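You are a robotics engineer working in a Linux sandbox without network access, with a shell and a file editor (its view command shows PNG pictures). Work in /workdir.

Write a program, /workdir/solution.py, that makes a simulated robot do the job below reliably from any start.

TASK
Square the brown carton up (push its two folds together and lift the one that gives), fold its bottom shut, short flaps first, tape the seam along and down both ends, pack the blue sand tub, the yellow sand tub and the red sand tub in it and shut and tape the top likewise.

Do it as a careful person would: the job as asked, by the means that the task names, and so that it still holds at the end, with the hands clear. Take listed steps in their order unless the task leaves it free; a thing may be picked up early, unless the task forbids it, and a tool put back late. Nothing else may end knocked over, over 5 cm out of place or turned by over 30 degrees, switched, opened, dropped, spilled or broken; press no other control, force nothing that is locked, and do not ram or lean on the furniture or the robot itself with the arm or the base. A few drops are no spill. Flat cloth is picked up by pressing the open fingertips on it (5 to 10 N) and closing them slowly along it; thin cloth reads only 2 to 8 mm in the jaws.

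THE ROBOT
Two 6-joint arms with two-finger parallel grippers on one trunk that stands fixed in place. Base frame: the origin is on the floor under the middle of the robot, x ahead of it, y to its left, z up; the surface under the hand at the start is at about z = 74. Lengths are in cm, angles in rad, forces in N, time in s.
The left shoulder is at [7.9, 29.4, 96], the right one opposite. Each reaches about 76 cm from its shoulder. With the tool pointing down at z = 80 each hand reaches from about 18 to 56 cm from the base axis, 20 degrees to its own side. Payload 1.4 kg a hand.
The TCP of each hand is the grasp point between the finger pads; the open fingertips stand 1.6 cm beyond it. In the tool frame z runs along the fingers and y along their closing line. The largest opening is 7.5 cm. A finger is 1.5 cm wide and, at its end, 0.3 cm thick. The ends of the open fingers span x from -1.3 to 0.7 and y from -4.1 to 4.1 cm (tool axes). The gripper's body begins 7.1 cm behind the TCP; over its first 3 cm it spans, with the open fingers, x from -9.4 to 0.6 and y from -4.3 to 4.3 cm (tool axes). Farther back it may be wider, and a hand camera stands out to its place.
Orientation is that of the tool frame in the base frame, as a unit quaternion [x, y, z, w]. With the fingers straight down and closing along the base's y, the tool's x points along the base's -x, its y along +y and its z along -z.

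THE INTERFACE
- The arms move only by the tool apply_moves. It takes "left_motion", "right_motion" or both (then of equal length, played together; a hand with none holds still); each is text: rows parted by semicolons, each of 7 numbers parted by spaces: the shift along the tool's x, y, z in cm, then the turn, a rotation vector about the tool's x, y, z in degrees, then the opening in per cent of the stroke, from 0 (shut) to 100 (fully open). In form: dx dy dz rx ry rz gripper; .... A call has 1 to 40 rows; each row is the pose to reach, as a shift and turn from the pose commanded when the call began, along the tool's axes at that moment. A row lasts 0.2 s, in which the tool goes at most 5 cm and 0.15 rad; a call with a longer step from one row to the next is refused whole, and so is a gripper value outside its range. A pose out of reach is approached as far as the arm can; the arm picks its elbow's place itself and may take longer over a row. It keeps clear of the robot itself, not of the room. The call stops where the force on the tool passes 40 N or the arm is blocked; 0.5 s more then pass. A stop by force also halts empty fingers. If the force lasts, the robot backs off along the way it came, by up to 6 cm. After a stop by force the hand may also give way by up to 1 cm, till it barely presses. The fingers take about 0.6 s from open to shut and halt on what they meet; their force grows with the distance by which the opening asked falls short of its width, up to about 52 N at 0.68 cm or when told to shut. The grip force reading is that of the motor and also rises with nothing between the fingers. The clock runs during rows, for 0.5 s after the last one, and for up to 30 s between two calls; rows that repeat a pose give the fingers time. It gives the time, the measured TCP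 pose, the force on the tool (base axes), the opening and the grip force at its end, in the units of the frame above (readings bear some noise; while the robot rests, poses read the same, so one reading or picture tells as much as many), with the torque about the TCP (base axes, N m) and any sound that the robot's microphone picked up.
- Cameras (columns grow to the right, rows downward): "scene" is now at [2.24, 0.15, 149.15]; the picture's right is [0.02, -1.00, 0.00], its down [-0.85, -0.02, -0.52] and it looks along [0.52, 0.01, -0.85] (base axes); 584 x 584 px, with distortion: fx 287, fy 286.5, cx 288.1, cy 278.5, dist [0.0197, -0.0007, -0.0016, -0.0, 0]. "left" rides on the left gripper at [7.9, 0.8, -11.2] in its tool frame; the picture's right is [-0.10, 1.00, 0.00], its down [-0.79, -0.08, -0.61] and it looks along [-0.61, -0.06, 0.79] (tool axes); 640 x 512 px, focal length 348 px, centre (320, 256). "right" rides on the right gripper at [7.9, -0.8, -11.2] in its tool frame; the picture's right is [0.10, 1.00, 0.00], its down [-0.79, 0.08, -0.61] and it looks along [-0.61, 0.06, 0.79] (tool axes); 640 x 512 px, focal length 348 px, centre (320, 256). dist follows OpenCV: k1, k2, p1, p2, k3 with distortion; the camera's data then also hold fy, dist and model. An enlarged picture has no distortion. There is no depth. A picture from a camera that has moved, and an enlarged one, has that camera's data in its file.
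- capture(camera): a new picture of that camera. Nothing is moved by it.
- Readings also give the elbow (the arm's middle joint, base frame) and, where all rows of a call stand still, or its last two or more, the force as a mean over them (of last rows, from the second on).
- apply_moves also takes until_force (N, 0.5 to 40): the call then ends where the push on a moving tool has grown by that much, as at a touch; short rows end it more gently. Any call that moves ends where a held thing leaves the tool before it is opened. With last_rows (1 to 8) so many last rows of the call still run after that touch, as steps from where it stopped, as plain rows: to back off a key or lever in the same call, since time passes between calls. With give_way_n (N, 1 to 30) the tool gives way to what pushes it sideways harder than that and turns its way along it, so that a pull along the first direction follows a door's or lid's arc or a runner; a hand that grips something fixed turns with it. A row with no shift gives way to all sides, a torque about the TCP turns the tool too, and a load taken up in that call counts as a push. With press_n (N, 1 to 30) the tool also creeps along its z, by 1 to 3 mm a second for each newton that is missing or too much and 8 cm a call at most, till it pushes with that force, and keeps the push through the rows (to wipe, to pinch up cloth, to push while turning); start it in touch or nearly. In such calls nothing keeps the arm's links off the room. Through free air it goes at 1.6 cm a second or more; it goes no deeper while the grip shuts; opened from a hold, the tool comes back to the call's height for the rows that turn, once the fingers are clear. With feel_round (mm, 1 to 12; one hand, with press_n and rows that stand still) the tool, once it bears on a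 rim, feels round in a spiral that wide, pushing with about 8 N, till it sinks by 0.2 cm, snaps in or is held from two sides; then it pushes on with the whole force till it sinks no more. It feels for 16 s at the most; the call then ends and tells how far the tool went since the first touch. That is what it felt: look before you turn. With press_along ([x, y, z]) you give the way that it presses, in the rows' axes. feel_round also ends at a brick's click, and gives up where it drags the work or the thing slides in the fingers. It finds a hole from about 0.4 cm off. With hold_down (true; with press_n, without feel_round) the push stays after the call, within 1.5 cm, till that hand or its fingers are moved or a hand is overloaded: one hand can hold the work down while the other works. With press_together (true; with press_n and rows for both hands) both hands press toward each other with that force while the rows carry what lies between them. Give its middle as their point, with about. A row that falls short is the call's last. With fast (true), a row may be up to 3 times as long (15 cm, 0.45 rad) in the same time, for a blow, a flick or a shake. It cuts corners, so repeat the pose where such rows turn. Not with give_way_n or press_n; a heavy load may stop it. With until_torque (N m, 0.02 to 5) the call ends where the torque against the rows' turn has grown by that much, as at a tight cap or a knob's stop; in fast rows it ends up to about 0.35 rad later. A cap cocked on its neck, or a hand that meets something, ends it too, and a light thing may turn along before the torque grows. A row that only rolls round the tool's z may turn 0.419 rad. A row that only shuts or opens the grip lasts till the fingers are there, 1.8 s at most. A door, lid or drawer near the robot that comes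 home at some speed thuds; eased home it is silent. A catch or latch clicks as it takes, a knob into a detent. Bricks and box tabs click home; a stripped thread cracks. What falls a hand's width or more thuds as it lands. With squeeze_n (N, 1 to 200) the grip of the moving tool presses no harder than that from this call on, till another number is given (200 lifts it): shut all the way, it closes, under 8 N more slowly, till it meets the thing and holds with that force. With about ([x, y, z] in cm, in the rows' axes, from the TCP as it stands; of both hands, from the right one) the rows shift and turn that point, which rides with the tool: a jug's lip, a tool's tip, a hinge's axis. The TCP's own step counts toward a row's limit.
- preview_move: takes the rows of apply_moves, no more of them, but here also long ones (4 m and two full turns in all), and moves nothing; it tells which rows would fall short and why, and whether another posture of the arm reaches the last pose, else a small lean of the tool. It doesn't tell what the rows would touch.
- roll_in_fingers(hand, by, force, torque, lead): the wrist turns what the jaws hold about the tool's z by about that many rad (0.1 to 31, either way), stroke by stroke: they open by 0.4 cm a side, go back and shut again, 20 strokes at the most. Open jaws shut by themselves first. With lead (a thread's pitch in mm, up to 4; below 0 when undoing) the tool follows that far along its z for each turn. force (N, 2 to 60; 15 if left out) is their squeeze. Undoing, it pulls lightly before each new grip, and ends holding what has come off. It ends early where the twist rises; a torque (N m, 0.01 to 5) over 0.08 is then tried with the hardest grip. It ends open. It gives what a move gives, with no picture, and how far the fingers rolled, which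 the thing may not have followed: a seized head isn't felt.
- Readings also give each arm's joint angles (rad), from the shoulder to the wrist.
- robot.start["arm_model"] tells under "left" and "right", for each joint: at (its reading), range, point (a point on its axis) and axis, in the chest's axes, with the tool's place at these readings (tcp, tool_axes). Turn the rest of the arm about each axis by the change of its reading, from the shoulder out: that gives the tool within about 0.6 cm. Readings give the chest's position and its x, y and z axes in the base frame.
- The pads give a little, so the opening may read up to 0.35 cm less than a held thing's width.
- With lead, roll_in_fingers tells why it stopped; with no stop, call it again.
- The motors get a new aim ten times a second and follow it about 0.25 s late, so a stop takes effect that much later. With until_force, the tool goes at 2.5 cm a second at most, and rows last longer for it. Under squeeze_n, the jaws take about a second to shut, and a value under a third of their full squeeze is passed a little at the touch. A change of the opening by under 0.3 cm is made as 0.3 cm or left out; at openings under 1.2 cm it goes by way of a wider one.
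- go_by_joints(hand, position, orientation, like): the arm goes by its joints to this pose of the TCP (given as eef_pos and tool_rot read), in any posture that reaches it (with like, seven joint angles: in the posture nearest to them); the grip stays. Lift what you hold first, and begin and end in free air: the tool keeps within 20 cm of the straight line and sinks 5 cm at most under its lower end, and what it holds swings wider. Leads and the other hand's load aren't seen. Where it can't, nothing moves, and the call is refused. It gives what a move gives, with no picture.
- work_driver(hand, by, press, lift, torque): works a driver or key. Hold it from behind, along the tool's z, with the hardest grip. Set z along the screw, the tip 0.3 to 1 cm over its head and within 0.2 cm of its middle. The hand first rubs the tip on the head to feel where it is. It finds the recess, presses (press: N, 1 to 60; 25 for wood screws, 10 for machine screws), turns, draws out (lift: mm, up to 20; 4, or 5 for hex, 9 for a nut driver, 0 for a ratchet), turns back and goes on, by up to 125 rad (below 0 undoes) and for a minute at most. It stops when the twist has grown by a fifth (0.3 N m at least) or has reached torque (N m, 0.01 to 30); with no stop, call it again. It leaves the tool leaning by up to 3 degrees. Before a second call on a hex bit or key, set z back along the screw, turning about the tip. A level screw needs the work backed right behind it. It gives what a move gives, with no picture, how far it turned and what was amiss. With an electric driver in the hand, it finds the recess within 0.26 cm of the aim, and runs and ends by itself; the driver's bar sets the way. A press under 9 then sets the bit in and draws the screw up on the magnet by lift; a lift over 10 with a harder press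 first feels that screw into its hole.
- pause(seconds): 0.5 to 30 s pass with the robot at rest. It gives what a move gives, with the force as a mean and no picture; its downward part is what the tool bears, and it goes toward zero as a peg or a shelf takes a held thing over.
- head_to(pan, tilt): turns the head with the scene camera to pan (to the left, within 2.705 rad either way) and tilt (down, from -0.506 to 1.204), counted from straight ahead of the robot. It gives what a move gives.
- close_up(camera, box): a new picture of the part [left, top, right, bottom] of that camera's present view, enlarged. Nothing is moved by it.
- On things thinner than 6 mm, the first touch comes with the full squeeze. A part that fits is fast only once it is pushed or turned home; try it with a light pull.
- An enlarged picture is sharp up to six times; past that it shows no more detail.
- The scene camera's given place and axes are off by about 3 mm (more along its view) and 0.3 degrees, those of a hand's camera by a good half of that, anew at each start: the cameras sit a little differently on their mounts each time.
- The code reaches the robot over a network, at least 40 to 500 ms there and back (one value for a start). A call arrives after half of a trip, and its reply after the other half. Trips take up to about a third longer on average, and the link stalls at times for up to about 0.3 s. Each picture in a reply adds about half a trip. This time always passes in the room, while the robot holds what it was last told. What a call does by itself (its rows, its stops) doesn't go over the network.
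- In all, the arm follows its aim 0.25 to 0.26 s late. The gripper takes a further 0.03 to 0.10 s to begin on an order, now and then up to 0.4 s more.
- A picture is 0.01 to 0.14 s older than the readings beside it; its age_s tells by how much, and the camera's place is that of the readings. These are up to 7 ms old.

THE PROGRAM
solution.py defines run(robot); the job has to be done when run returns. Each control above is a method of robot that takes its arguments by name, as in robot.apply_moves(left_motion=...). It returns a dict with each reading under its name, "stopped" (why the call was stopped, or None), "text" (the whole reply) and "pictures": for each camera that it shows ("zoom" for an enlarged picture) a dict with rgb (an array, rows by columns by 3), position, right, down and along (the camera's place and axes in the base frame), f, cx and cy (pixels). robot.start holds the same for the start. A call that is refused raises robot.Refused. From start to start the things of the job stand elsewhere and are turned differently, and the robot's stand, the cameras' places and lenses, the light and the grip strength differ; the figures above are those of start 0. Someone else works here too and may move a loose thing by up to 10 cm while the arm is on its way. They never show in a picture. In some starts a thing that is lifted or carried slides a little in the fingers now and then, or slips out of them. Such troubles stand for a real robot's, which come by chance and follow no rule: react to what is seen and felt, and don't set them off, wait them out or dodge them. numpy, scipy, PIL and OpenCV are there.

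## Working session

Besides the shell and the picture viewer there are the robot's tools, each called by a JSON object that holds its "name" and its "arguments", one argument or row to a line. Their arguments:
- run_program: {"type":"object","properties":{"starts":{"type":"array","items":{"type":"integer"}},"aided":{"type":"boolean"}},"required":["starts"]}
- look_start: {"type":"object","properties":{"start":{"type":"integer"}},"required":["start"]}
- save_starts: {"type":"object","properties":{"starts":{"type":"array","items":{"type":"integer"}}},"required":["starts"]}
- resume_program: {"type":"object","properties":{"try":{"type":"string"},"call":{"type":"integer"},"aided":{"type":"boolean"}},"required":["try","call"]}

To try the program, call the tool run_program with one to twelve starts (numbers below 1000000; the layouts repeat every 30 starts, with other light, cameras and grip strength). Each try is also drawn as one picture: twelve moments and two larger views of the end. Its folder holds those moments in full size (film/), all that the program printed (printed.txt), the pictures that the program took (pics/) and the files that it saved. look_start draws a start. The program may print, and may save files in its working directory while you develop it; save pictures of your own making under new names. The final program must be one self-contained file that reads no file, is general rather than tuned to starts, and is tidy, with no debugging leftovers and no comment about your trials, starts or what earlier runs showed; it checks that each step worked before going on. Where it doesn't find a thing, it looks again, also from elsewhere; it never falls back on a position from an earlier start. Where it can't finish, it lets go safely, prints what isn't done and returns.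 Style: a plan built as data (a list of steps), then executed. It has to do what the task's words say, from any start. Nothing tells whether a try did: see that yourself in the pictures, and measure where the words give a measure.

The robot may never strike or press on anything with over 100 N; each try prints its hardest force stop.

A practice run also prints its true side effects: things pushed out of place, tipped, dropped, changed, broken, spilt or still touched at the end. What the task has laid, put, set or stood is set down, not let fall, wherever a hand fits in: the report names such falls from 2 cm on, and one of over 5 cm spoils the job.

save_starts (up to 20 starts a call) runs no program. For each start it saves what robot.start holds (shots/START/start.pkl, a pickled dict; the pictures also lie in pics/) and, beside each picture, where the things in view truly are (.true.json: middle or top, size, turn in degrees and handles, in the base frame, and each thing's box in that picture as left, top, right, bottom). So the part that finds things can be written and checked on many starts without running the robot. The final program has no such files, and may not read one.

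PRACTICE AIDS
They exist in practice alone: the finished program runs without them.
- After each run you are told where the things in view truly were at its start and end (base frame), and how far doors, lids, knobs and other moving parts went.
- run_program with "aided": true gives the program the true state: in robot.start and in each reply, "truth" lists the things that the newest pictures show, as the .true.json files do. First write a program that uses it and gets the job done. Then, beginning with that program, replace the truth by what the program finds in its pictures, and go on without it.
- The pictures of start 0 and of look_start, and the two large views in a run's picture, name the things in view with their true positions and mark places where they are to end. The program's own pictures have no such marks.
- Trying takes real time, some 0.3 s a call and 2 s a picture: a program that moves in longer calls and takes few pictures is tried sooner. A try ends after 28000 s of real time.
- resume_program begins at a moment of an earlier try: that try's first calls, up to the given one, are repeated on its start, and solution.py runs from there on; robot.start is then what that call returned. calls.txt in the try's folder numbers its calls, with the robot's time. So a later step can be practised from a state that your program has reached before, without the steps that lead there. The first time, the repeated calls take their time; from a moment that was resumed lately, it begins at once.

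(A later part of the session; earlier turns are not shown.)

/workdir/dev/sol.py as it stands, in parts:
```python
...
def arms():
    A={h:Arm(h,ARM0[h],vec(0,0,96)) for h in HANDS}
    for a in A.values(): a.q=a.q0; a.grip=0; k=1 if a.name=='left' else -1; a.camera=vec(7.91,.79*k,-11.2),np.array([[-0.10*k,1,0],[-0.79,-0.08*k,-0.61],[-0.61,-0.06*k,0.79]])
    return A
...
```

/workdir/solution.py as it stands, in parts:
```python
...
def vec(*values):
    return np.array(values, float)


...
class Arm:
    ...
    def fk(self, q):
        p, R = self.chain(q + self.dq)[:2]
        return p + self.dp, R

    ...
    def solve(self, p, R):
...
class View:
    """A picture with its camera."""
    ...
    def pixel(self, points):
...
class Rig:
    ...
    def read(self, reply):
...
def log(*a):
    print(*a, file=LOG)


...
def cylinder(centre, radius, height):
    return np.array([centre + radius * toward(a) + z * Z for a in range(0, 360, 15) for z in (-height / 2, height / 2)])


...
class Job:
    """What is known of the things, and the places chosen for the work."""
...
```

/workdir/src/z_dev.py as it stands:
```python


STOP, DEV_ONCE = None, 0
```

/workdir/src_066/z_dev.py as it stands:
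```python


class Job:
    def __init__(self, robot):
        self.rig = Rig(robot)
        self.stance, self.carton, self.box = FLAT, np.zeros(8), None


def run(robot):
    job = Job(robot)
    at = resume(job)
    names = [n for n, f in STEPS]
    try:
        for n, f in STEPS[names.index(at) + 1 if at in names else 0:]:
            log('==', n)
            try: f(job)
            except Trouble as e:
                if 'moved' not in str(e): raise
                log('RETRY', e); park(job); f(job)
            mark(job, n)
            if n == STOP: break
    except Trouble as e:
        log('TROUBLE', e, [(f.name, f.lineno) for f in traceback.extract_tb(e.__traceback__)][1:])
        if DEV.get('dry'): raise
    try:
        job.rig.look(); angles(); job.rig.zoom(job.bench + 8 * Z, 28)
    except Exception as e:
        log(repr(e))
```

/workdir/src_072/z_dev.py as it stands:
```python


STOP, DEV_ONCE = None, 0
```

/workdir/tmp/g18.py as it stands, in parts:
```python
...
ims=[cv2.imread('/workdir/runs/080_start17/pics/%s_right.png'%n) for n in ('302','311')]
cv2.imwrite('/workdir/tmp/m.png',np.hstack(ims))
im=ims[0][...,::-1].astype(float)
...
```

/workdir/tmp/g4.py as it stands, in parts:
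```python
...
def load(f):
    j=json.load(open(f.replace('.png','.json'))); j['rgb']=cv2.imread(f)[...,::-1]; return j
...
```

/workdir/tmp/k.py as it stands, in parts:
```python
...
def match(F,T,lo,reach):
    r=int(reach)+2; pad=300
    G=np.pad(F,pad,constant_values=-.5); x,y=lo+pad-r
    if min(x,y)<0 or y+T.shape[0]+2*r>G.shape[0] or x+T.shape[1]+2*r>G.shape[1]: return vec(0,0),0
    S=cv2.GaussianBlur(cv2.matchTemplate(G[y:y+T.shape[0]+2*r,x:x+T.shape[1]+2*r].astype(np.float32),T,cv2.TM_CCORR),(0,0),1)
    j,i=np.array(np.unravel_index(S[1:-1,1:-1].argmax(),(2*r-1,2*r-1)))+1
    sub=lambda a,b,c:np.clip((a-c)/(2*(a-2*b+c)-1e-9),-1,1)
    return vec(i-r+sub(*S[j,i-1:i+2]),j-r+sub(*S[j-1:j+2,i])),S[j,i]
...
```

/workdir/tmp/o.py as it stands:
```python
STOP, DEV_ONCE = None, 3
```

```bash
cd /workdir && cat src/d_carton.py src/f_plan.py
```

```text
# ---------------------------------------------------------------- squaring and standing the carton

def lies_in_place(job, place, distance, angle):
    box = see_box(job)
    return norm((box.centre - place.centre)[:2]) < distance and abs(box.yaw - place.yaw) < angle


def flat_is_in_place(job):
    return job.stance != FLAT or lies_in_place(job, job.flat, 2.2, 6)


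# Tilts and rolls at which a finger bears with its rough end or back, not with its smooth edge.
GRIPPING_LEANS = ((25, 0), (33, 0), (45, -85), (52, -80), (56, -70))


def slide_flat(job):
    """Press a fingertip of each hand on the flat carton, and draw it to the place where it is squared."""
    if flat_is_in_place(job):
        return
    rig, flat = job.rig, job.box
    rig.left.point = rig.right.point = TIP
    grips = {hand: (on_flat(job, flat, hand) - flat.centre) @ turn(Z, flat.yaw) for hand in HANDS}
    leans = {}

    def place(hand, share):
        centre, yaw = (a + share * (b - a) for a, b in zip(flat, job.flat))
        return centre + turn(Z, yaw) @ grips[hand]

    def tip(hand, share, above=0.0, push=0.0, drag=0.0):
        at, onward = place(hand, share), place(hand, share + 0.1) - place(hand, share - 0.1)
        R = lean(heading(at - rig.arms[hand].points[0]), *leans[hand])
        return Way(at + above * Z, R, 0, drag * onward / max(norm(onward), 0.4) - push * Z)

    for hand, arm in rig.arms.items():
        for leans[hand] in GRIPPING_LEANS:
            if arm.ease([tip(hand, share, above) for share in (0, 1) for above in (0, 4)]) > 0.18:
                break
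        log('   lean', hand, leans[hand], arm.ease([tip(hand, share, above) for share in (0, 1) for above in (0, 4)]))  #DEV
        rig.travel(arm, tip(hand, 0, 4))
    confirm_box(job)
    rig.move(**{hand: [tip(hand, 0), tip(hand, 0, 0, 7)] for hand in HANDS}, step=0.5)
    rig.follow(only=X + Y, **{hand: [tip(hand, share, 0, 7, 1.5) for share in (0.2, 0.4, 0.6, 0.8, 1, 1)] for hand in HANDS})
    rig.move(**{hand: [Way(arm.at(), force=NO_PUSH), Way(arm.at() + 4 * Z)] for hand, arm in rig.arms.items()})
    job.expect(box=job.flat)
    park(job)


def pin_flat(job, place, s, n):
    """Slide the left fingertips onto the rim by which the lower layer juts out, and press that down."""
    rig, arm = job.rig, job.rig.left
    place = level(place, rig.feel(arm, place + 0.7 * Z) + 0.3)
    rig.follow(only=Z, left=[Way(place + ahead * n, force=NO_PUSH) for ahead in (0, 0, 0.6, 1.2, 1.8, 2.4)])
    rig.move(left=Way(place + 3.2 * n - 1.2 * Z), step=0.5)
    landing = arm.at()
    rig.move(left=Way(landing, force=1.5 * n - 2.7 * s - 10 * Z))
    log('   PIN', f1(landing - place), f1(arm.at() - landing))  #DEV
    if (arm.at() - landing)[2] < -1.1:
        raise Trouble('the left finger slipped off the flat carton')


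def square(job):
    """Hold the flat carton down, push its right fold toward the left one and lift it.

    The creases spring back, so the walls are taken well past upright.
    """
    rig, flat = job.rig, see_box(job)
    middle, s, n = level(flat.centre, TABLE), flat.s, flat.n
    R_left = turn(s, -38) @ lean(flat.yaw - 180, 25)
    R_right = turn(n, 40) @ turn(s, -27) @ lean(flat.yaw - 90)
    rig.left.point, rig.right.point = vec(0.7, 0, 1.6), vec(0, -3.75, 1.6)
    pin, fold = middle - 1.5 * s - 14.5 * n, middle - 27.2 * s - 1.5 * n
    rig.travel(rig.left, Way(pin + 6 * Z, R_left, 0))
    rig.travel(rig.right, Way(fold + 6 * Z, R_right, 100))
    confirm_box(job)
    rig.move(left=Way(pin + Z), right=Way(fold + Z), step=2)
    fold = level(fold, rig.feel(rig.right, fold + 0.7 * Z))
    rig.move(right=Way(fold - 0.3 * Z, force=NO_PUSH))
    pin_flat(job, pin, s, n)
    rig.move(right=Way(fold + 1.7 * s + 0.2 * Z, force=4 * s), step=0.7)
    angles()  #DEV
    if (rig.right.at() - rig.right.goal()) @ s > 1.2:
        raise Trouble('the flat carton slid from under the left finger')
    hinge = middle - HALF_LENGTH * s + 0.5 * Z - 1.5 * n
    rig.right.point = vec(0, -3.75, 1.2)

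    def arc(angle, radius, push):
        out = sin(angle) * Z - cos(angle) * s
        R = R_right @ turn(Y, 15 * np.clip((angle - 70) / 50, 0, 1))
        return Way(hinge + radius * out, R, force=-push * out * max(0, 1 - angle / 90))

    rig.move(right=[arc(a, 14.5, 4) for a in range(5, 91, 5)] + [arc(a, 13.5, 4) for a in range(95, 138, 6)], step=1.5)
    angles()  #DEV
    rig.wait(6)
    rig.move(right=[arc(a, 13.5, 0) for a in range(130, 65, -10)])
    rig.move(left=[Way(force=NO_PUSH), Way(pin - 2.5 * n + 7 * Z)], right=Way(rig.right.goal() + 4 * Z - 4 * s))
    job.expect(LYING, Box(middle + n, flat.yaw))
    park(job)


def is_square(job):
    see_box(job, (FLAT, LYING))
    return job.stance == LYING and abs(job.carton[3] - 90) < 14


def pinch_board(job, arm):
    job.rig.move(**{arm.name: Way(grip=0)}, hold=2)
    if not 0.05 < arm.width < 0.7:
        raise Trouble('the %s hand has missed the flap' % arm.name)


def stand(job, stance):
    """Pinch the upper flap of the lying carton and tumble it onto its far end."""
    if job.stance == stance:
        return
    rig, arm, box, bench = job.rig, job.rig.right, see_box(job), job.bench
    foot = FLAP + 0.15 if stance == BOTTOM_UP else BOARD
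    hinge = box.centre - HALF_HEIGHT * box.n + (HALF_WIDTH + BOARD / 2) * Z
    arm.point = TCP

    def pinch(hinge, tilt, yaw):
        R = lean(yaw - 90, tilt, 90)
        return Way(hinge - 5.5 * R[:, 2] - 5 * toward(yaw), R)

    def tumbled(angle, short=2.0, above=-0.3):
        lever = (HALF_WIDTH + SIDE + BOARD / 2) * Z - (2 * HALF_HEIGHT + foot) * bench.n
        return bench.centre - (SIDE + short) * bench.n + above * Z + turn(bench.s, angle) @ lever

    take = pinch(hinge, 60, box.yaw)
    before = hinge - 6 * box.n - 5 * box.s + Z
    rig.travel(arm, Way(before - 3.5 * box.n + 3 * Z, take.R, 100))
    confirm_box(job)
    rig.move(right=[Way(before), take], step=2)
    pinch_board(job, arm)
    rig.move(right=[pinch(hinge + 6 * Z, 60, box.yaw), pinch(tumbled(55, 2, 3), 20, bench.yaw)], step=2)
    rig.move(right=[pinch(tumbled(a), tilt, bench.yaw) for a, tilt in ((55, 20), (65, 20), (75, 20), (83, 22), (90, 25))]
             + [pinch(tumbled(90, 0, 0), 25, bench.yaw)], step=1.5)
    rig.move(right=Way(grip=60), hold=1)
    rig.move(right=Way(arm.goal() - 6 * arm.aim[1][:, 2]))
    job.expect(stance, bench)
    park(job, 'right')


def is_standing(job, stance):
    see_box(job, (stance, LYING if stance == BOTTOM_UP else LYING_TAPED))
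    return job.stance == stance


# ---------------------------------------------------------------- folding the flaps

def on_flap(box, inward, angle, radius, off):
    """A point on the flap that folds toward inward: so far from its crease, and so far off its outer face."""
    long = abs(inward @ box.n) > 0.5
    crease = box.rim - (HALF_WIDTH + BOARD / 2) * inward if long else box.rim - BOARD * Z - (HALF_LENGTH + BOARD / 2) * inward
    return crease + radius * (sin(angle) * inward + cos(angle) * Z) + off * (sin(angle) * Z - cos(angle) * inward)


def folding_push(inward, angle, radius, stiffness, lag=0):
    """The push that a crease of this stiffness (N m / rad) takes; it yields from about 52 degrees on."""
    size = stiffness * math.radians(np.clip(angle, 0, 52)) / radius * 100
    return size * (cos(angle - lag) * inward - sin(angle - lag) * Z)


def pinch_long_flap(box, flap, along, tilt, angle, radius, grip, force):
    """The left hand's place on the near or the far long flap."""
    side = 1 if flap == FAR else -1
    R = turn(box.s, -side * angle) @ lean(box.yaw - 180, tilt)
    return Way(on_flap(box, -side * box.n, angle, radius, 0) + along * box.s, R, grip, force)


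def spread(job):
    """Bend both long flaps outward, so that the short ones can pass between them."""
    rig, box = job.rig, see_box(job)
    s, n = box.s, box.n
    rig.left.point, rig.right.point = TCP, TIP
    farthest = [on_flap(box, -n, *pose, -0.6) + 4.5 * s for pose in ((20, 10.5), (-35, 6))]
    R_right = max((lean(azimuth, tilt) for tilt in (38, 44) for azimuth in (55, 48, 41)),
                  key=lambda R: rig.right.ease([Way(place, R) for place in farthest]))

    def pinch(angle, radius=6.0, grip=0, stiffness=0.0):
        return pinch_long_flap(box, NEAR, 6.5, 55, angle, radius, grip, folding_push(-n, -angle, radius, stiffness))

    def tip(angle, radius=6.0, stiffness=0.0):
        return Way(on_flap(box, -n, angle, radius, -0.6) + 4.5 * s, R_right, 0, folding_push(n, -angle, radius, stiffness))

    rig.travel(rig.left, pinch(-10, 12, 50))
    confirm_box(job)
    rig.move(left=[pinch(0, 9, 50), pinch(0, 6, 50)], step=2)
    pinch_board(job, rig.left)
    rig.travel(rig.right, tip(20, 10.5))
    rig.move(right=tip(22, 6.5), step=2.5)
    sweep = range(10, -36, -5)
    rig.move(left=[pinch(min(0, a), stiffness=0.45) for a in sweep], right=[tip(a, stiffness=0.5) for a in sweep], step=1, hold=6)
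    angles()  #DEV
    rig.move(left=[pinch(-20), pinch(-8), pinch(-8)], right=[tip(-20), tip(20), tip(20, 10.5)], step=2)
    rig.move(left=[pinch(-8, 6, 50), pinch(-8, 6, 50), pinch(-10, 11, 50)], step=2)
    job.expect(flaps=(-11, -8, *job.flaps[LEFT:]))
    park(job)


def is_spread(job):
    see_box(job, scan=(NEAR, FAR))
    return job.flaps[:LEFT].max() < 3


def fold_short_flaps(job):
    """Push both short flaps in at once, well past shut or down to the tubs, so that they stay down."""
    rig, box = job.rig, see_box(job)
    deepest = 150 if job.stance == BOTTOM_UP else 120
    inward = dict(left=-box.s, right=box.s)
    rig.left.point = rig.right.point = TIP

    def tip(hand, extra, angle, radius, stiffness):
        first, last = dict(left=(lean(box.yaw - 155, 42 + extra), lean(box.yaw - 135, 40 + extra / 3)),
                           right=(lean(55 - extra, 40), lean(box.yaw - 45, 28 + extra / 2)))[hand]
        R = blend(first, last, np.clip((angle - 50) / 60, 0, 1))
        return Way(on_flap(box, inward[hand], angle, radius, 0.8), R, 0, folding_push(inward[hand], angle, radius, stiffness, 12))

    def tips(*poses):
        return {hand: [tip(hand, extras[hand], *pose) for pose in poses] for hand in HANDS}

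    farthest = ((-35, 7.5, 0), (10, 7, 0), (50, 6, 0), (80, 8, 0), (110, 8, 0))
    extras = {hand: max(range(0, 21, 4), key=lambda extra: arm.ease([tip(hand, extra, *pose) for pose in farthest]))
              for hand, arm in rig.arms.items()}
    log('   extras', extras)  #DEV
    for hand, (way,) in tips((-35, 7.5, 0)).items():
        rig.travel(rig.arms[hand], way)
    confirm_box(job)
    rig.move(**tips((-20, 6.6, 0)))
    rig.follow(**tips(*[(a, 6.0, 0.4) for a in range(0, deepest + 1, 10)]))
    angles()  #DEV
    rig.wait(10)
    rig.move(**tips((110, 6.2, 0.2), (85, 6.2, 0), (30, 7, 0), (-35, 7.5, 0)))
    job.expect(flaps=(*job.flaps[:LEFT], 82, 82))
    park(job)


def short_flaps_are_folded(job):
    see_box(job, scan=(LEFT, RIGHT))
    return job.flaps[LEFT:].min() > 62


def tuck_short_flaps(job, box, pinch):
    """Hold both short flaps down with the open right hand, while the left one draws the near flap over them."""
    rig, s, n = job.rig, box.s, box.n
    R = lean(box.yaw, 26, 90)
    rig.right.point = TIP + 3.9 * np.sign(R[:, 1] @ s) * Y
    spot = box.rim + 5.2 * s - 1.6 * n - 1.2 * Z
    above = Way(spot + 14 * Z - 5 * s + 2 * n, turn(s, -20) @ R, 100)
    between = Way(spot + 7 * Z - 2 * s + 0.5 * n, turn(s, -4) @ R)
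    rig.travel(rig.right, above)
    rig.move(right=[between, Way(spot + 3.5 * Z, R), Way(spot, force=-5 * Z)], step=1.5)
    angles()  #DEV
    rig.move(left=pinch(34, 0, 2), swing=0.06)
    angles()  #DEV
    rig.move(right=[Way(spot + 3 * Z, force=NO_PUSH), between, above], step=2)


def fold_long_flap(job, flap):
    """Pinch a long flap by its left end, and keep it folded till its crease has set.

    The second flap is held nearer to its crease, so that the fingers pass the edge of the first.
    """
    rig, arm, box = job.rig, job.rig.left, see_box(job)
    along, radius = (9.5, 4.8) if job.flaps[NEAR + FAR - flap] > 20 else (9.0, 6.2)

    def pinch(angle, grip=0, push=0.0, back=0.0):
        way = pinch_long_flap(box, flap, along, 76, angle, radius, grip, -push * Z)
        return way._replace(p=way.p - back * way.R[:, 2])

    first = max(-5, job.flaps[flap])
    arm.point = TCP
    rig.travel(arm, pinch(first, 55, 0, 7))
    confirm_box(job)
    rig.move(left=pinch(first, 55), step=2)
    pinch_board(job, arm)
    if job.stance == UPRIGHT and job.flaps[:LEFT].max() < 20:
        tuck_short_flaps(job, box, pinch)
        first = 34
    rig.move(left=[pinch(angle, 0, 5) for angle in (0, 15, 30, 45, 60, 75, 84) if angle > first], swing=0.06)
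    rig.wait(8)
    angles()  #DEV
    rig.move(left=[pinch(60, 0, 3), pinch(50), pinch(50, 40), pinch(50, 40), pinch(50, 40, 0, 7)], step=2)
    job.flaps[flap] = 46
    job.expect(flaps=(*job.flaps[:LEFT], 88, 88))
    park(job)


def long_flap_is_folded(job, flap):
    see_box(job, scan=(NEAR, FAR))
    return job.flaps[flap] > 33


# ---------------------------------------------------------------- turning the carton

TAPING_YAW = 131


def carry(job, route, axes):
    """Squeeze the carton's end walls between the two shut hands and take it along a route.

    The route yields the middle between the hands, the yaw and the hands' pitch; axes gives both tools' axes for these two.
    """
    rig, squeeze = job.rig, 5
    rig.left.point = rig.right.point = TIP
    walls = [END + 0.2, END + 0.2]

    def hands(middle, yaw, pitch, gap=0.0, push=0.0, back=0.0):
        return [Way(middle + (wall + gap) * out - back * R[:, 2], R, 0, -push * out)
                for wall, out, R in zip(walls, (toward(yaw), -toward(yaw)), axes(yaw, pitch))]

    def go(*poses, **pace):
        rig.move(*map(list, zip(*poses)), **pace)

    def away(middle, yaw, pitch):
        return hands(middle, yaw, pitch, 2.5, 0, 5)

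    pose = next(route)
    for arm, way in zip(rig.arms.values(), away(*pose)):
        rig.travel(arm, way)
    confirm_box(job)
    go(hands(*pose, 2.5), hands(*pose), hands(*pose, 0, squeeze), step=1.5, hold=2)
    walls[:] = [(arm.at() - pose[0]) @ toward(pose[1]) * side for arm, side in zip(rig.arms.values(), (1, -1))]
    log('   WALLS', np.round(walls, 1))  #DEV
    if abs(sum(walls) - 2 * END) > 3.5:
        raise Trouble('the hands have missed the end walls')
    go(hands(*pose, 0, squeeze))
    for onward in route:
        count = max(1, int(max(abs(onward[1] - pose[1]), abs(onward[2] - pose[2])) / 8))
        go(*[hands(*(a + (b - a) * k / count for a, b in zip(pose, onward)), 0, squeeze) for k in range(1, count + 1)], step=1.2, swing=0.08)
        carton_fit()  #DEV
        pose = onward
    go(hands(*pose), hands(*pose, 2.5), away(*pose), step=2)


def is_turned(job, place):
    return lies_in_place(job, getattr(job, place), 3, 6)


def swivel(job, place):
    """Slide and turn the carton on the table. It slips between the fingers, so what it lags is looked at and made up for."""
    def axes(yaw, pitch):
        s = toward(yaw)
        return lean(yaw - 170, 45, -90), turn(s, -pitch) @ frame(sin(9) * s - cos(9) * Z, toward(yaw - 90))

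    def pose(box):
        return level(box.centre, job.box.centre[2] + 1) - 3 * box.n, box.yaw, np.interp(box.yaw, (90, 142), (35, 61))

    def route(goal):
        yield pose(job.box)
        yield pose(goal)
        job.expect(box=goal)
        yield pose(goal._replace(yaw=goal.yaw + np.clip(goal.yaw - see_box(job).yaw, -7, 6)))
        job.expect(box=goal)

    if not is_turned(job, place):
        carry(job, route(getattr(job, place)), axes)
        park(job)


def against_end(inward, n, splay, pitch):
    """Tool axes that put a finger's rough back on an end wall; the pitch is counted from straight down toward n."""
    return frame(sin(splay) * inward + cos(splay) * (sin(pitch) * n - cos(pitch) * Z), np.cross(Z, n))


def lay_down(job):
    """Tilt the taped carton onto its far edge, draw that edge nearer, and ease the carton over onto a long wall."""
    def axes(yaw, pitch):
        s, n = toward(yaw), toward(yaw - 90)
        return against_end(-s, n, 50, pitch), against_end(s, n, 35, pitch)

    def tilted(edge, yaw, angle, press=0.0):
        lever = turn(toward(yaw), angle) @ ((HALF_HEIGHT + FLAP - 1) * Z - (SIDE + 3) * toward(yaw - 90))
        return edge + lever - press * Z, yaw, 58 - 0.35 * angle

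    box = see_box(job)
    goal = vec(max(51, job.bench.centre[0] + 1), job.bench.centre[1], TABLE)
    first, last = level(box.centre + SIDE * box.n, TABLE), goal - 7 * X
    route = [tilted(first, box.yaw, 0), tilted(first, box.yaw, 18), tilted(last, 90, 22)]
    route += [tilted(last, 90, angle, 0.7) for angle in (35, 48, 60, 72)] + [(goal - X + (SIDE + 3.3) * Z, 90, 35)]
    carry(job, iter(route), axes)
    job.expect(LYING_TAPED, Box(goal + 5 * X, 90), (0, 0, 0, 0))
    park(job)


def is_laid_down(job):
    """Standing, the carton has the same outline either way up; only the tape tells which way it is."""
    job.flaps[:] = 0
    see_box(job, (LYING_TAPED, UPRIGHT))
    if job.stance == UPRIGHT:
        job.expect(BOTTOM_UP, flaps=(90, 90, 90, 90))
        if tape_cover(job)[0] < 0.6:
            job.expect(UPRIGHT, flaps=(0, 0, 0, 0))
    return job.stance != BOTTOM_UP


# ---------------------------------------------------------------- the plan

Step = namedtuple('Step', 'name action check details back', defaults=(None, (), 0))
Step.__doc__ = 'Action and check take the job and the details; a step that fails is tried again from so many steps back.'
ATTEMPTS = 4


def closing(end):
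    return [
        Step('spread the long %s flaps' % end, spread, is_spread),
        Step('fold the short %s flaps' % end, fold_short_flaps, short_flaps_are_folded, back=1),
        Step('fold the near %s flap' % end, fold_long_flap, long_flap_is_folded, (NEAR,)),
        Step('fold the far %s flap' % end, fold_long_flap, long_flap_is_folded, (FAR,)),
        Step('lay the gun ready for the %s' % end, move_gun, gun_lies_at, ('gun_rest',)),
        Step('turn the carton for taping its %s' % end, swivel, is_turned, ('taping',)),
        Step('tape the %s' % end, tape, is_taped, back=2),
    ]


PLAN = [
    Step('find the things', survey),
    *[Step('calibrate the %s arm' % hand, calibrate, None, (hand,)) for hand in HANDS],
    Step('slide the flat carton into reach', slide_flat, flat_is_in_place),
    Step('square the carton', square, is_square, back=1),
    Step('stand the carton bottom up', stand, is_standing, (BOTTOM_UP,)),
    *closing('bottom'),
    Step('turn the carton back', swivel, is_turned, ('bench',)),
    Step('lay the carton down', lay_down, is_laid_down, back=1),
    Step('stand the carton upright', stand, is_standing, (UPRIGHT,)),
    closing('top')[0],
    *[Step('pack the %s tub' % colour, pack, is_packed, (colour,)) for colour in COLOURS],
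    *closing('top')[1:],
    Step('put the gun back', move_gun, gun_lies_at, ('gun_home',)),
]


def back_off(job, arm):
    """Stop pushing, let go of any flap and draw the hand out of the work."""
    def go(*ways):
        job.rig.move(**{arm.name: list(ways)}, step=1.3)

    def clearance():
        return min(block.gap(arm.balls(arm.q)).min() for block in job.rig.blocks.values())

    if arm.width < 1.2:
        arm.release()
    away = Z if arm.put_back else unit(0.8 * Z - arm.aim[1][:, 2])
    if 0.05 < arm.width < 0.7:
        away = -arm.aim[1][:, 2]
        go(Way(arm.at(), None, 40, NO_PUSH), Way(), Way(), Way())
    elif arm.last_push.any():
        go(Way(arm.at(), force=NO_PUSH), Way(arm.at() - 0.35 * arm.last_push))
    elif not arm.put_back and arm.grip < 1 < arm.width:
        go(Way(grip=100), Way(), Way(), Way())
    for _ in range(8):
        if clearance() > (0.5 if arm.put_back else 2):
            break
        go(Way(arm.goal() + 2.5 * away))


def recover(job):
    """Draw both hands back, set down what they hold and park them, as far as each of these can be done."""
    if job.box:
        job.expect(flaps=(*np.minimum(job.flaps[:LEFT], 50), *job.flaps[LEFT:]))
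    arms = job.rig.arms.values()
    moves = [partial(back_off, job, arm) for arm in arms]
    moves += [move for arm in arms for move in (lambda arm=arm: arm.put_back and arm.put_back(), partial(park, job, arm.name))]
    for move in moves:
        try:
            move()
        except Trouble as trouble:
            print('While recovering:', trouble)
            log('   RECOVER', trouble)  #DEV


def attempt(job, step):
    """Do a step and check it. A step that was cut short may have had its effect all the same."""
    done = True
    try:
        step.action(job, *step.details)
    except Trouble as trouble:
        print('Trouble with "%s": %s.' % (step.name, trouble))
        dev_trouble(trouble)  #DEV
        recover(job)
        done = False
    try:
        return step.check(job, *step.details) if step.check else done
    except Trouble as trouble:
        print('Cannot check "%s": %s.' % (step.name, trouble))
        dev_trouble(trouble)  #DEV
        return False


def run(robot):
    job = Job(robot)
    failures = [0] * len(PLAN)
    k = 0
    k = resume(job)  #DEV
    while k < len(PLAN):
        log('==', k, PLAN[k].name)  #DEV
        if attempt(job, PLAN[k]):
            if mark(job, k): return  #DEV
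            k += 1
            continue
        failures[k] += 1
        log('FAILED', k, PLAN[k].name)  #DEV
        if DEV_ONCE and sum(failures) >= DEV_ONCE: return  #DEV
        if failures[k] == ATTEMPTS:
            recover(job)
            print('Not done: %s.' % '; '.join(step.name for step in PLAN[k:]))
            return
        k -= PLAN[k].back
    print('The carton is packed and taped.')
```

```bash
cd /workdir && cat tmp/g5.py | head -50; cat src/dev.py; cat src/t_truth.py | head -70; cat dev/mk.sh dev/sum.sh dev/lg.sh
```

```text
import sys,json,numpy as np,cv2,glob,pickle,os
g={'__name__':'lib'}; exec(open('/workdir/solution.py').read(),g); globals().update({k:v for k,v in g.items() if k!='__name__'})
class R:
    start=pickle.load(open('/workdir/shots/5/start.pkl','rb'))
for d,p,tilt in (('088_start17',vec(46.2,-17.6,92.1),49),('088_start20',vec(47.3,-15.4,92.1),45),('088_start9',vec(43.0,-16,92.1),41)):
    job=Job(R); arm=job.rig.left
    st=pickle.loads(pickle.load(open('/workdir/runs/%s/state_11.pkl'%d,'rb'))[1])
    arm.dq,arm.dp=st['arms']['left']['dq'],st['arms']['left']['dp']
    s=toward(131)
    for t in (tilt,tilt+6,tilt+12):
      Rr=lean(131-180,t)
      q=arm.solve(p-Rr@TIP,Rr)[0]
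      for sl in (0.35,0.6):
        F=12*(-Z-sl*s)
        c=arm.command_for(q,F)
        print(d,t,sl,np.round(q,2),'cmd',np.round(q-arm.sag(q,F),2),'share',round(DEV['share']['left'],2),f1(c[0]-arm.fk(q)[0]))


# ---------------------------------------------------------------- DEV
import pickle, os, sys, traceback
LOG = open('log.txt', 'a', buffering=1) if __name__ != 'lib' else sys.stdout
TRUTH = {}
DEV = dict(quiet=0, time=0, margin=9)


def log(*a):
    print(*a, file=LOG)


def dev_start(start):
    if 'arm_model' not in start:
        start = dict(start, arm_model=ARM0)
        start.setdefault('chest position', [0, 0, 96])
    if not all(h in start.get('pictures', {}) for h in HANDS):
        d = dict(rgb=0, position=[0, 0, 0], right=X, down=Y, along=Z, f=1, cx=0, cy=0)
        start = dict(start, pictures=dict(left=d, right=d))
    return start


def dev_read(rig, r):
    DEV['time'] = r.get('time', DEV['time']); DEV['rig'] = rig
    for x in r.get('truth') or []:
        TRUTH[x['name']] = x
    DEV['heard'] = ''.join(l[7:] for l in r.get('text', '').split('\n') if l.startswith('heard:'))
    if r.get('truth'): DEV['fresh'] = {x['name']: x for x in r['truth']}


def dev_row(arm, q, margin):
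    if margin < DEV['margin']:
        DEV['margin'] = margin; DEV['margin_q'] = (arm.name[0], np.round(q, 2).tolist(), f1(arm.fk(q)[0]))


def dev_closest(arm, p, fit):
    a = math.degrees(norm(fit.fun[3:]) / 5)
    if a > DEV.get('bent', (0,))[0]: DEV['bent'] = (round(a, 1), arm.name[0], f1(p), np.round(fit.x, 2).tolist())


def f1(v):
    return '(' + ' '.join('%.1f' % x for x in v) + ')'


def dev_moved(rig, part, r):
    extra = [l for l in r['text'].split('\n') if l and not l.startswith(('time', 'stops so far', 'stopped in', 'left_', 'right_', 'chest', 'head', 'left joints', 'right joints', 'truth'))]
    if not DEV['quiet'] or r['stopped'] or any(not e.startswith('heard') for e in extra):
        log('t%.0f' % r['time'], *['%s %s e%s%s w%.1f' % (a.name[0], f1(a.goal()), f1(a.at() - a.goal()), ' F' + f1(a.force) + 'lag %.1f*%.2f' % (norm(a.command[0] - a.fk(a.q)[0]), DEV['share'][a.name]) if a.force.any() else '', a.width) for a in part], r['stopped'] or '', *extra)


def dev_follow(rig, ways, row, extras):
    if not DEV.get('dry'):
        log('   F', *['%s miss %s extra %s' % (h[0], f1(w.p - rig.arms[h].at()), f1(extras[h])) for h, w in zip(ways, row)])


def angles():
    if not TRUTH: return
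    ab = lambda n: ''.join(w[0].upper() if w == 'back' else w[0] for w in n.split()[2:])
    c = TRUTH.get('brown carton', {})
    log('   ANG', ' '.join('%s=%.0f' % (ab(n), t['now']) for n, t in sorted(TRUTH.items()) if 'now' in t), c.get('centre'), c.get('yaw'), c.get('tilt'))


def dev_trouble(e):
    log('TROUBLE', e, [(f.name, f.lineno) for f in traceback.extract_tb(e.__traceback__)][1:])
    log('   BENT', *DEV.pop('bent', ()))
    if DEV.get('dry'): raise RuntimeError(e)
    DEV['quiet'] = 0
    try: DEV['rig'].zoom(vec(48, -22, 84), 32); angles()
    except Exception: pass


def mark(job, name):
    rig = job.rig
    log('MARK', name, DEV['time'])
    if DEV.get('bent', (0,))[0] > 1: log('   BENT', *DEV['bent'])
    DEV['bent'] = (0,)
    st = dict(job={k: v for k, v in job.__dict__.items() if k != 'rig'}, blocks=rig.blocks,
              arms={h: {k: getattr(a, k) for k in 'camera dq dp point command aim grip force q adrift'.split()} for h, a in rig.arms.items()})
    def plain(x):
        if isinstance(x, dict): return {k: plain(v) for k, v in x.items()}
        if isinstance(x, View): return None
        if isinstance(x, tuple) and hasattr(x, '_fields'): return ('NT', type(x).__name__, [plain(v) for v in x])
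        if isinstance(x, list): return [plain(v) for v in x]
        return x
    with open('state_%s.pkl' % name, 'wb') as f:
        pickle.dump((DEV['time'], pickle.dumps(plain(st))), f)
    return name == STOP


def resume(job):
    if 'RESUME' not in globals():
        return 0
    def rich(x):
        if isinstance(x, dict): return {k: rich(v) for k, v in x.items()}
        if isinstance(x, tuple) and len(x) == 3 and isinstance(x[0], str) and x[0] == 'NT': return globals()[x[1]](*[rich(v) for v in x[2]])
        if isinstance(x, list): return [rich(v) for v in x]
        return x
    st = rich(pickle.loads(RESUME))
    job.__dict__.update(st['job']); job.rig.blocks = st['blocks']
    for h, d in st['arms'].items():
        job.rig.arms[h].__dict__.update(d)
    job.rig.face(*HEAD_POSES[0])
    return int(RESUME_AT) + 1


ARM0 = {'left': {'at': [0.32498, 0.30177, 0.0, 1.58598, 1.25926, 1.56957, 0.32655], 'range': [[-2.58309, 3.01942], [-1.53589, 2.05949], [0.0, 0.0], [0.03491, 3.05433], [-1.53589, 1.53589], [0.03491, 3.10669], [-2.05949, 2.05949]], 'point': [[6.0, 30.0, -4.09], [7.89, 29.36, 0.0], [7.89, 29.36, 0.0], [15.33, 26.85, 25.21], [39.16, 18.82, 23.27], [42.87, 17.58, 15.85], [39.11, 18.84, 12.34]], 'axis': [[0.0, 0.0, -1.0], [0.3194, 0.9476, 0.0], [0.0, 0.0, 0.0], [0.3194, 0.9476, 0.0], [0.3194, 0.9476, 0.0], [0.9476, -0.3193, -0.0055], [0.0055, -0.0006, 1.0]], 'slides': [False, False, False, False, False, False, False], 'tcp': [34.63, 18.84, -0.74], 'tool_axes': [[-1.0, -0.0014, 0.0055], [-0.0014, 1.0, 0.0006], [-0.0055, 0.0006, -1.0]]}, 'right': {'at': [0.59376, 0.36722, 0.0, 1.49767, 1.27531, 1.56678, 0.59446], 'range': [[-2.58309, 3.01942], [-1.53589, 2.05949], [0.0, 0.0], [0.03491, 3.05433], [-1.53589, 1.53589], [0.03491, 3.10669], [-2.05949, 2.05949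]], 'point': [[6.0, -30.0, -4.09], [7.66, -28.88, 0.0], [7.66, -28.88, 0.0], [15.51, -23.58, 24.64], [36.39, -9.48, 23.28], [39.67, -7.27, 15.89], [36.39, -9.47, 12.35]], 'axis': [[0.0, 0.0, 1.0], [-0.5595, 0.8288, 0.0], [0.0, 0.0, 0.0], [-0.5595, 0.8288, 0.0], [-0.5595, 0.8288, 0.0], [-0.8288, -0.5595, -0.0015], [-0.001, 0.0042, -1.0]], 'slides': [False, False, False, False, False, False, False], 'tcp': [31.98, -9.41, -0.74], 'tool_axes': [[-1.0, 0.0007, 0.001], [0.0007, 1.0, 0.0042], [-0.001, 0.0042, -1.0]]}}


def carton_parts(x, now):
    R = Rotation.from_rotvec(x[3:6]).as_matrix(); u, w, m = R[:, 0], R[:, 1], R[:, 2]
    d, e = cos(x[6]) * u + sin(x[6]) * m, -sin(x[6]) * u + cos(x[6]) * m
    out = {}
    for name, c, inward, h, ax in (('front', -7.5 * d, m, 5.05, u), ('back', 7.5 * d, -m, 5.05, u), ('left', -11 * u, -e, 4.7, d), ('right', 11 * u, e, 4.7, d)):
        c = x[:3] + c - 0.175 * inward
        out['brown carton' + ('' if name == 'front' else ' %s wall' % name)] = (c, None if name == 'front' else w)
        for end, k in (('top', 1), ('bottom', -1)):
            n = 'brown carton %s %s flap' % (name, end); f = now.get(n, 0)
            out[n] = (c + k * (h + 3.75 * cos(f)) * w + 3.75 * sin(f) * inward, ax)
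    return out


def carton_fit(quiet=False):
    T = {k: t for k, t in DEV.get('fresh', {}).items() if 'brown carton' in k and 'inside' not in k and 'centre' in t}
    if DEV.get('dry') or len(T) < 3: return
    now = {k: t['now'] for k, t in T.items() if 'now' in t}
    def res(x):
        P = carton_parts(x, now); r = [0.003 * (x[6] - 90)]
        for k, t in T.items():
            r += list(P[k][0] - t['centre'])
            if 'axis' in t: r += list(10 * np.cross(P[k][1], t['axis']))
            if k.endswith('wall'): r.append(0.3 * (x[6] - (180 - t['now'] if 'back' in k else t['now'])))
        return r
    c0 = np.mean([t['centre'] for t in T.values()], 0)
    fit = min((least_squares(res, np.r_[c0, rotvec(turn(Z, yaw) @ turn(X, p)), 60]) for p in (0, -90, 180, 90) for yaw in (-90,)), key=lambda f: f.cost)
    x = fit.x; R = Rotation.from_rotvec(x[3:6]).as_matrix()
    s = R[:, 0] * np.sign(R[1, 0])
    if not quiet:
        log('   CARTON', f1(x[:3]), 'yaw %.0f roll %.0f' % (heading(s), math.degrees(math.asin(s[2]))), 'pitch %.0f' % math.degrees(math.atan2(R[:, 1] @ toward(heading(s) - 90), R[2, 1])), 'a %.0f' % x[6])
    return x[:3], heading(s), x[6]


def dev_carton(view, evidence, stance, values, fits):
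    t = carton_fit(True)
    err = '' if t is None else 'err %s yaw %.1f skew %.0f' % (f1((carton_axes(stance, *values[:4])[0] - t[0])), values[2] - t[1], t[2])
    log('   BOX', stance, f1(values), 'misfit', ' '.join('%.2f' % f[1] for f in fits), err)
    dev_overlay('box', view, evidence, carton_shape(stance, values))
    angles()


def dev_overlay(name, view, evidence, parts):
    im = view.rgb.copy(); im[evidence == 0] //= 2
    for P in parts: cv2.polylines(im, [cv2.convexHull(np.round(view.pixel(P) * 16).astype(np.int32))], True, (0, 255, 0), 1, cv2.LINE_AA, 4)
    cv2.imwrite('%s_%04d.jpg' % (name, DEV['time']), im[..., ::-1])


def dev_seen(name, p, yaw=None):
    t = DEV.get('fresh', {}).get(name)
    log('   SEEN', name, f1(p[:2]), '' if t is None else 'err ' + f1(np.array(p[:2]) - t['centre'][:2]) + ('' if yaw is None else ' %.1f' % (yaw - t['yaw'])))


def gun_truth(job, seam):
    t = DEV.get('fresh', {}).get('red tape gun')
    if t and not DEV.get('dry'):
        p, R = seam.arm.fk(seam.arm.q)
        c = p + R @ ((vec(-3.8, -0.95, 0) - job.grasp.place) @ job.grasp.axes)
        e = vec(*t['centre']) - c
        log('   GUN true-model s %.1f n %.1f z %.1f' % (e @ seam.s, e @ seam.n, e[2]), t.get('yaw'), t.get('tilt'))
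#!/bin/bash
# usage: [R=018:mark] [N=lines] dev/mk.sh extra files...   (dev build + dry run)
cd /workdir; cat src/a_base.py src/dev.py src/b_things.py src/c_*.py src/d_carton.py src/e_*.py src/f_plan.py src/t_truth.py src/z_dev.py "$@" > solution.py 2>/dev/null
if [ -n "$R" ]; then python3 - "$R" <<'P'
import sys,glob,pickle
t,m=sys.argv[1].split(':')
d=sorted(glob.glob('runs/%s*'%t))[0]
tm,st=pickle.load(open('%s/state_%s.pkl'%(d,m),'rb'))
calls=[l.split() for l in open(d+'/calls.txt') if l.split() and l.split()[0].isdigit()]
c=[int(l[0]) for l in calls if float(l[1])<=tm+0.051][-1]
open('solution.py','a').write('\nRESUME = %r\nRESUME_AT = %r\n'%(st,m))
print('resume try',d[5:],'call',c)
P
fi
python3 -m py_compile solution.py
./py dev/dry.py 2>&1 | cut -c1-400 | tail -${N:-2}
#!/bin/bash
# summary of a run: dev/sum.sh 090
cd /workdir; for d in runs/$1_start*; do echo "## ${d#runs/}: last $(grep '^MARK' $d/log.txt | tail -1)"; grep '^TROUBLE\|^FAILED\|RECOVER\|SEARCH\|stopped\|snap, rip\|NO WAY' $d/log.txt | sed 's/; the commanded pose is now the measured one//' | cut -c1-${W:-200}; done
#!/bin/bash
# compact log of a run: dev/lg.sh 069[_start5] [from-step] [to-step]
cd /workdir; f=$(ls -d runs/$1*|head -1)/log.txt
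awk -v a=${2:-0} -v b=${3:-99} '/^==/{n=$2} n>=a&&n<=b' $f | grep -v '^   F \|^MARK\|(22.0 42.0 97.0)\|(20.0 -50.0 97.0)' | sed 's/\([ =]\)-0\.0\b/\10/g; s/\([ (]\)-\?0\.0\([ )]\)/\10\2/g' | awk '/^   BOX/{b=$0; if(last=="B"){skip=1;next}} /^   ANG/{if(skip){skip=0;next}} /^==/{print;last="B";next} {last="";print}' | cut -c1-${W:-220}
```

```bash
cd /workdir && grep -h "HAND [bry][lee]" runs/09*_start*/log.txt runs/08[6-9]*_start*/log.txt | head -80; ls runs/090_start19 | head -60
```

```text
   HAND blue (-0.8 0.4 0.0)
   HAND blue (0.1 -0.2 0.0)
   HAND yellow (0.0 0.1 0.0)
   HAND red (-0.5 0.3 0.0)
   HAND red (-0.2 -0.2 0.0)
   HAND blue (-0.5 0.3 0.0)
   HAND blue (0.2 -0.5 0.0)
   HAND yellow (-0.4 -0.5 0.0)
   HAND red (-0.4 0.5 0.0)
   HAND red (-0.3 -0.5 0.0)
   HAND blue (-0.6 0.7 0.0)
   HAND blue (0.3 0.2 0.0)
   HAND yellow (-0.4 0.1 0.0)
   HAND red (1.0 0.5 0.0)
   HAND blue (1.8 2.0 0.0)
   HAND blue (1.9 2.0 0.0)
   HAND blue (1.4 1.6 0.0)
   HAND blue (1.0 0.7 0.0)
   HAND blue (-0.3 -0.2 0.0)
   HAND yellow (-0.2 -0.2 0.0)
   HAND red (-0.7 0.3 0.0)
   HAND red (0.5 -0.1 0.0)
   HAND blue (-0.8 0.5 0.0)
   HAND blue (0.2 -0.4 0.0)
   HAND yellow (-0.2 -0.2 0.0)
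   HAND red (-0.9 0.6 0.0)
   HAND red (-1.0 0.6 0.0)
   HAND red (0.2 -0.4 0.0)
   HAND blue (-0.9 0.4 0.0)
   HAND blue (-0.1 0.2 0.0)
   HAND yellow (-0.1 0.1 0.0)
   HAND red (-1.0 0.5 0.0)
   HAND red (-0.0 0.1 0.0)
   HAND blue (-1.1 0.5 0.0)
   HAND blue (0.1 -0.1 0.0)
   HAND blue (0.2 0.0 0.0)
   HAND yellow (0.4 0.1 0.0)
   HAND red (-0.9 0.7 0.0)
   HAND red (-0.3 -0.0 0.0)
   HAND blue (-1.1 0.7 0.0)
   HAND blue (0.3 0.2 0.0)
   HAND yellow (0.9 0.9 0.0)
   HAND red (-0.9 0.8 0.0)
   HAND red (0.4 0.1 0.0)
   HAND blue (-0.5 0.9 0.0)
   HAND blue (-0.1 0.2 0.0)
   HAND yellow (0.2 0.2 0.0)
   HAND red (-0.3 1.0 0.0)
   HAND red (-0.5 1.0 0.0)
   HAND red (-0.6 0.2 0.0)
   HAND blue (1.0 1.0 0.0)
   HAND blue (-0.2 -0.3 0.0)
   HAND yellow (-0.3 -0.2 0.0)
   HAND yellow None
   HAND yellow (-4.4 4.7 0.0)
   HAND blue (-1.3 0.4 0.0)
   HAND blue (0.3 -0.2 0.0)
   HAND yellow (0.1 0.1 0.0)
   HAND red (-1.1 0.6 0.0)
   HAND red (0.0 -0.1 0.0)
   HAND blue (-0.8 0.5 0.0)
   HAND blue (0.1 0.3 0.0)
   HAND yellow (-0.4 -0.1 0.0)
   HAND red (-0.8 0.7 0.0)
   HAND red (-0.0 -0.3 0.0)
box_0014.jpg
box_0067.jpg
box_0157.jpg
box_0192.jpg
box_0229.jpg
box_0297.jpg
box_0325.jpg
box_0367.jpg
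box_0421.jpg
box_0457.jpg
box_0493.jpg
box_0520.jpg
box_0538.jpg
box_0554.jpg
box_0579.jpg
box_0662.jpg
box_0683.jpg
box_0697.jpg
box_0737.jpg
box_0764.jpg
box_0805.jpg
box_0842.jpg
box_0880.jpg
box_0917.jpg
cal_left.pkl
cal_right.pkl
calls.txt
film
film.png
gun_0014.jpg
gun_0493.jpg
gun_0520.jpg
gun_0554.jpg
log.txt
pics
printed.txt
roller_0589.jpg
solution.py
state_0.pkl
state_1.pkl
state_10.pkl
state_11.pkl
state_12.pkl
state_13.pkl
state_14.pkl
state_15.pkl
state_16.pkl
state_2.pkl
state_3.pkl
state_4.pkl
state_5.pkl
state_6.pkl
state_7.pkl
state_8.pkl
state_9.pkl
```

```bash
cd /workdir && dev/mk.sh tmp/o.py; ls runs/090_start19/pics | grep -v "scene\|zoom" | head -40; grep -n "capture" runs/090_start19/calls.txt | grep -v scene | head; cat runs/090_start19/pics/454_right.json | head -c 900; W=170 dev/lg.sh 090_start19 17 17 | head -50
```

```text
The carton is packed and taped.
DRY OK arms gap 1.7 time 898 cpu 16.5
000_left.json
000_left.png
000_right.json
000_right.png
257_right.json
257_right.png
293_right.json
293_right.png
424_right.json
424_right.png
439_right.json
439_right.png
454_right.json
454_right.png
6:6 14.6 s capture
7:7 14.8 s capture
8:8 15.0 s capture
9:9 15.3 s capture
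10:10 15.5 s capture
12:12 16.2 s capture
13:13 16.4 s capture
14:14 16.6 s capture
15:15 16.9 s capture
42:42 67.6 s capture
{"position": [44.35, 8.4, 84.65], "right": [-0.7495, 0.6564, -0.0857], "down": [-0.0145, 0.1131, 0.9935], "along": [0.6619, 0.7458, -0.0752], "f": 348.0, "cx": 320.0, "cy": 256.0, "age_s": 0.12}== 17 pack the blue tub
   SEEN yellow sand tub (55.6 9.4) err (0.4 0.6)
   SEEN red sand tub (62.9 15.6) err (0.1 0.4)
   SEEN blue sand tub (54.4 19.0) err (0.1 0.4)
   direct blue -1.3
   pass blue right (54.4 19.0 78.6) (43.7 -36.0 78.2) 0.5600556599453881
t829 r (55.2 15.9 89.0) e(0.1 -0.3 0.2) w7.5 
t830 r (54.4 19.0 83.6) e(0.2 0 0.3) w7.5 
   HAND blue (1.8 2.0 0)
TROUBLE the blue tub has been moved [('pack', 1807), ('fetch_tub', 1795), ('take_tub', 1726)]
   BENT 0
   ANG Bbf=90 Btf=-11 Bw=93 fbf=90 ftf=-7 lbf=90 ltf=0 lw=87 rbf=90 rtf=-0 rw=87 [56.7, -16.4, 79.2] -81.0 90
t840 r (43.5 -48.1 99.2) e(0.2 -0.1 -0.1) w7.5 
   BOX upright (49.6 -17.8 99.8 91.7 -12.0 -8.0 0 0.0) misfit 0.03 err (0.4 0.2 0.2) yaw 0.6 skew 87
   ANG Bbf=90 Btf=-11 Bw=93 fbf=90 ftf=-7 lbf=90 ltf=0 lw=87 rbf=90 rtf=-0 rw=87 [56.7, -16.4, 79.2] -81.0 90
   PACKED blue 0.0
   SEEN blue sand tub (54.4 19.0) err (0.1 0.4)
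FAILED 17 pack the blue tub
== 17 pack the blue tub
   SEEN yellow sand tub (55.6 9.3) err (0.4 0.5)
   SEEN red sand tub (62.9 15.6) err (0.1 0.4)
   SEEN blue sand tub (54.4 19.0) err (0.1 0.4)
   direct blue -1.3
   pass blue right (54.4 19.0 78.6) (43.7 -36.0 78.2) 0.560055505366712
t866 r (55.2 15.9 89.0) e(0.1 -0.1 0.1) w7.5 
t868 r (54.4 19.0 83.6) e(0.2 -0.1 0.3) w7.5 
   HAND blue (1.9 2.0 0)
TROUBLE the blue tub has been moved [('pack', 1807), ('fetch_tub', 1795), ('take_tub', 1726)]
   BENT
   ANG Bbf=90 Btf=-11 Bw=93 fbf=90 ftf=-7 lbf=90 ltf=0 lw=87 rbf=90 rtf=-0 rw=87 [56.7, -16.4, 79.2] -81.0 90
t877 r (43.5 -48.1 99.2) e(0.1 -0.2 -0.2) w7.5 
   BOX upright (49.7 -17.7 99.9 91.4 -12.0 -8.0 0 0.0) misfit 0.03 err (0.5 0.3 0.2) yaw 0.7 skew 87
   ANG Bbf=90 Btf=-11 Bw=93 fbf=90 ftf=-7 lbf=90 ltf=0 lw=87 rbf=90 rtf=-0 rw=87 [56.7, -16.4, 79.2] -81.0 90
   PACKED blue 0.0
   SEEN blue sand tub (54.5 19.0) err (0.2 0.4)
FAILED 17 pack the blue tub
== 17 pack the blue tub
   SEEN yellow sand tub (55.6 9.3) err (0.4 0.5)
   SEEN red sand tub (62.9 15.6) err (0.1 0.4)
   SEEN blue sand tub (54.4 19.0) err (0.1 0.4)
   direct blue -1.3
   pass blue right (54.4 19.0 78.6) (43.7 -36.0 78.2) 0.5715483162535138
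t904 r (55.2 15.9 89.0) e(0 -0.1 0.3) w7.5 
t906 r (54.4 19.0 83.6) e(0 0.2 0.2) w7.5 
   HAND blue (1.4 1.6 0)
TROUBLE the blue tub has been moved [('pack', 1807), ('fetch_tub', 1795), ('take_tub', 1726)]
   BENT
   ANG Bbf=90 Btf=-11 Bw=93 fbf=90 ftf=-7 lbf=90 ltf=0 lw=87 rbf=90 rtf=-0 rw=87 [56.7, -16.4, 79.2] -81.0 90
t915 r (43.5 -48.1 99.2) e(0 0 -0.2) w7.5 
   BOX upright (49.7 -17.8 99.8 92.1 -12.0 -8.0 0 0.0) misfit 0.03 err (0.5 0.2 0.2) yaw 0.6 skew 87
```

```bash
cd /workdir && cat > tmp/h1.py <<'E'
import sys,json,numpy as np,cv2,glob,pickle,os,re
g={'__name__':'lib'}; exec(open('/workdir/solution.py').read(),g); globals().update({k:v for k,v in g.items() if k!='__name__'})
class R:
    start=pickle.load(open('/workdir/shots/5/start.pkl','rb'))
out=[]
for d in sorted(glob.glob('/workdir/runs/08[6-9]_start*')+glob.glob('/workdir/runs/090_start*')):
    if not os.path.exists(d+'/state_16.pkl') or not os.path.exists(d+'/state_0.pkl'): continue
    st=pickle.loads(pickle.load(open(d+'/state_16.pkl','rb'))[1])
    pics=sorted([p for p in glob.glob(d+'/pics/*_right.json')+glob.glob(d+'/pics/*_left.json') if not os.path.basename(p).startswith('000')])
    hands=[];seen={}
    for l in open(d+'/log.txt'):
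        m=re.match(r'\s+SEEN (\w+) sand tub \((\S+) (\S+)\) (err \((\S+) (\S+)\))?',l)
        if m: seen[m[1]]=[float(m[2]),float(m[3])]+([float(m[5]),float(m[6])] if m[4] else [0,0])
        m=re.match(r't\d+ ([lr]) \((\S+) (\S+) (\S+)\)',l)
        if m: last=float(m[4])
        m=re.match(r'\s+HAND (\w+)(.*)',l)
        if m: hands.append((m[1],seen.get(m[1]),last,m[2]))
    if len(hands)!=len(pics): print(d,len(hands),len(pics)); continue
    job=Job(R)
    for (c,s,z,txt),p in zip(hands,pics):
        if c=='gun': continue
        h='left' if 'left' in os.path.basename(p) else 'right'
        arm=job.rig.arms[h]; arm.__dict__.update({k:st['arms'][h][k] for k in ('dq','dp','camera')})
        j=json.load(open(p)); j['rgb']=cv2.imread(p[:-4]+'png')[...,::-1]
        v=View(j)
        Rt=Rotation.from_matrix(v.R.T@arm.camera[1]).as_matrix(); pt=v.p-Rt@arm.camera[0]
        dq,dp=arm.dq,arm.dp
        arm.dq,arm.dp=np.zeros(6),np.zeros(3); q=arm.solve(pt,Rt)[0]; arm.dq,arm.dp=dq,dp
        P,Rr=arm.fk(q); v.p,v.R=P+Rr@arm.camera[0],arm.camera[1]@Rr.T
        out.append(dict(view=v.__dict__,colour=c,lid=vec(s[0],s[1],z-5),err=s[2:],table=st['job']['table'],name=p[14:-5],old=txt,tool=(P,Rr)))
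print(len(out)); pickle.dump(out,open('/workdir/tmp/tubpics.pkl','wb'))
ims=[]
for o in out[:: max(1,len(out)//20)][:20]:
    v=View.__new__(View); v.__dict__=o['view']; im=v.rgb.copy()
    cv2.polylines(im,[cv2.convexHull(np.round(v.pixel(cylinder(o['lid']-2.1*Z,2.6,4.2))).astype(np.int32))],True,(0,255,0),2)
    cv2.putText(im,o['name'][:12]+o['old'],(5,25),0,0.8,(255,0,255),2)
    ims.append(cv2.resize(im,(320,256)))
while len(ims)%5: ims.append(ims[0]*0)
cv2.imwrite('/workdir/tmp/m.png',np.vstack([np.hstack(ims[i:i+5]) for i in range(0,len(ims),5)])[...,::-1])
E
./py tmp/h1.py
```

```text
65
```

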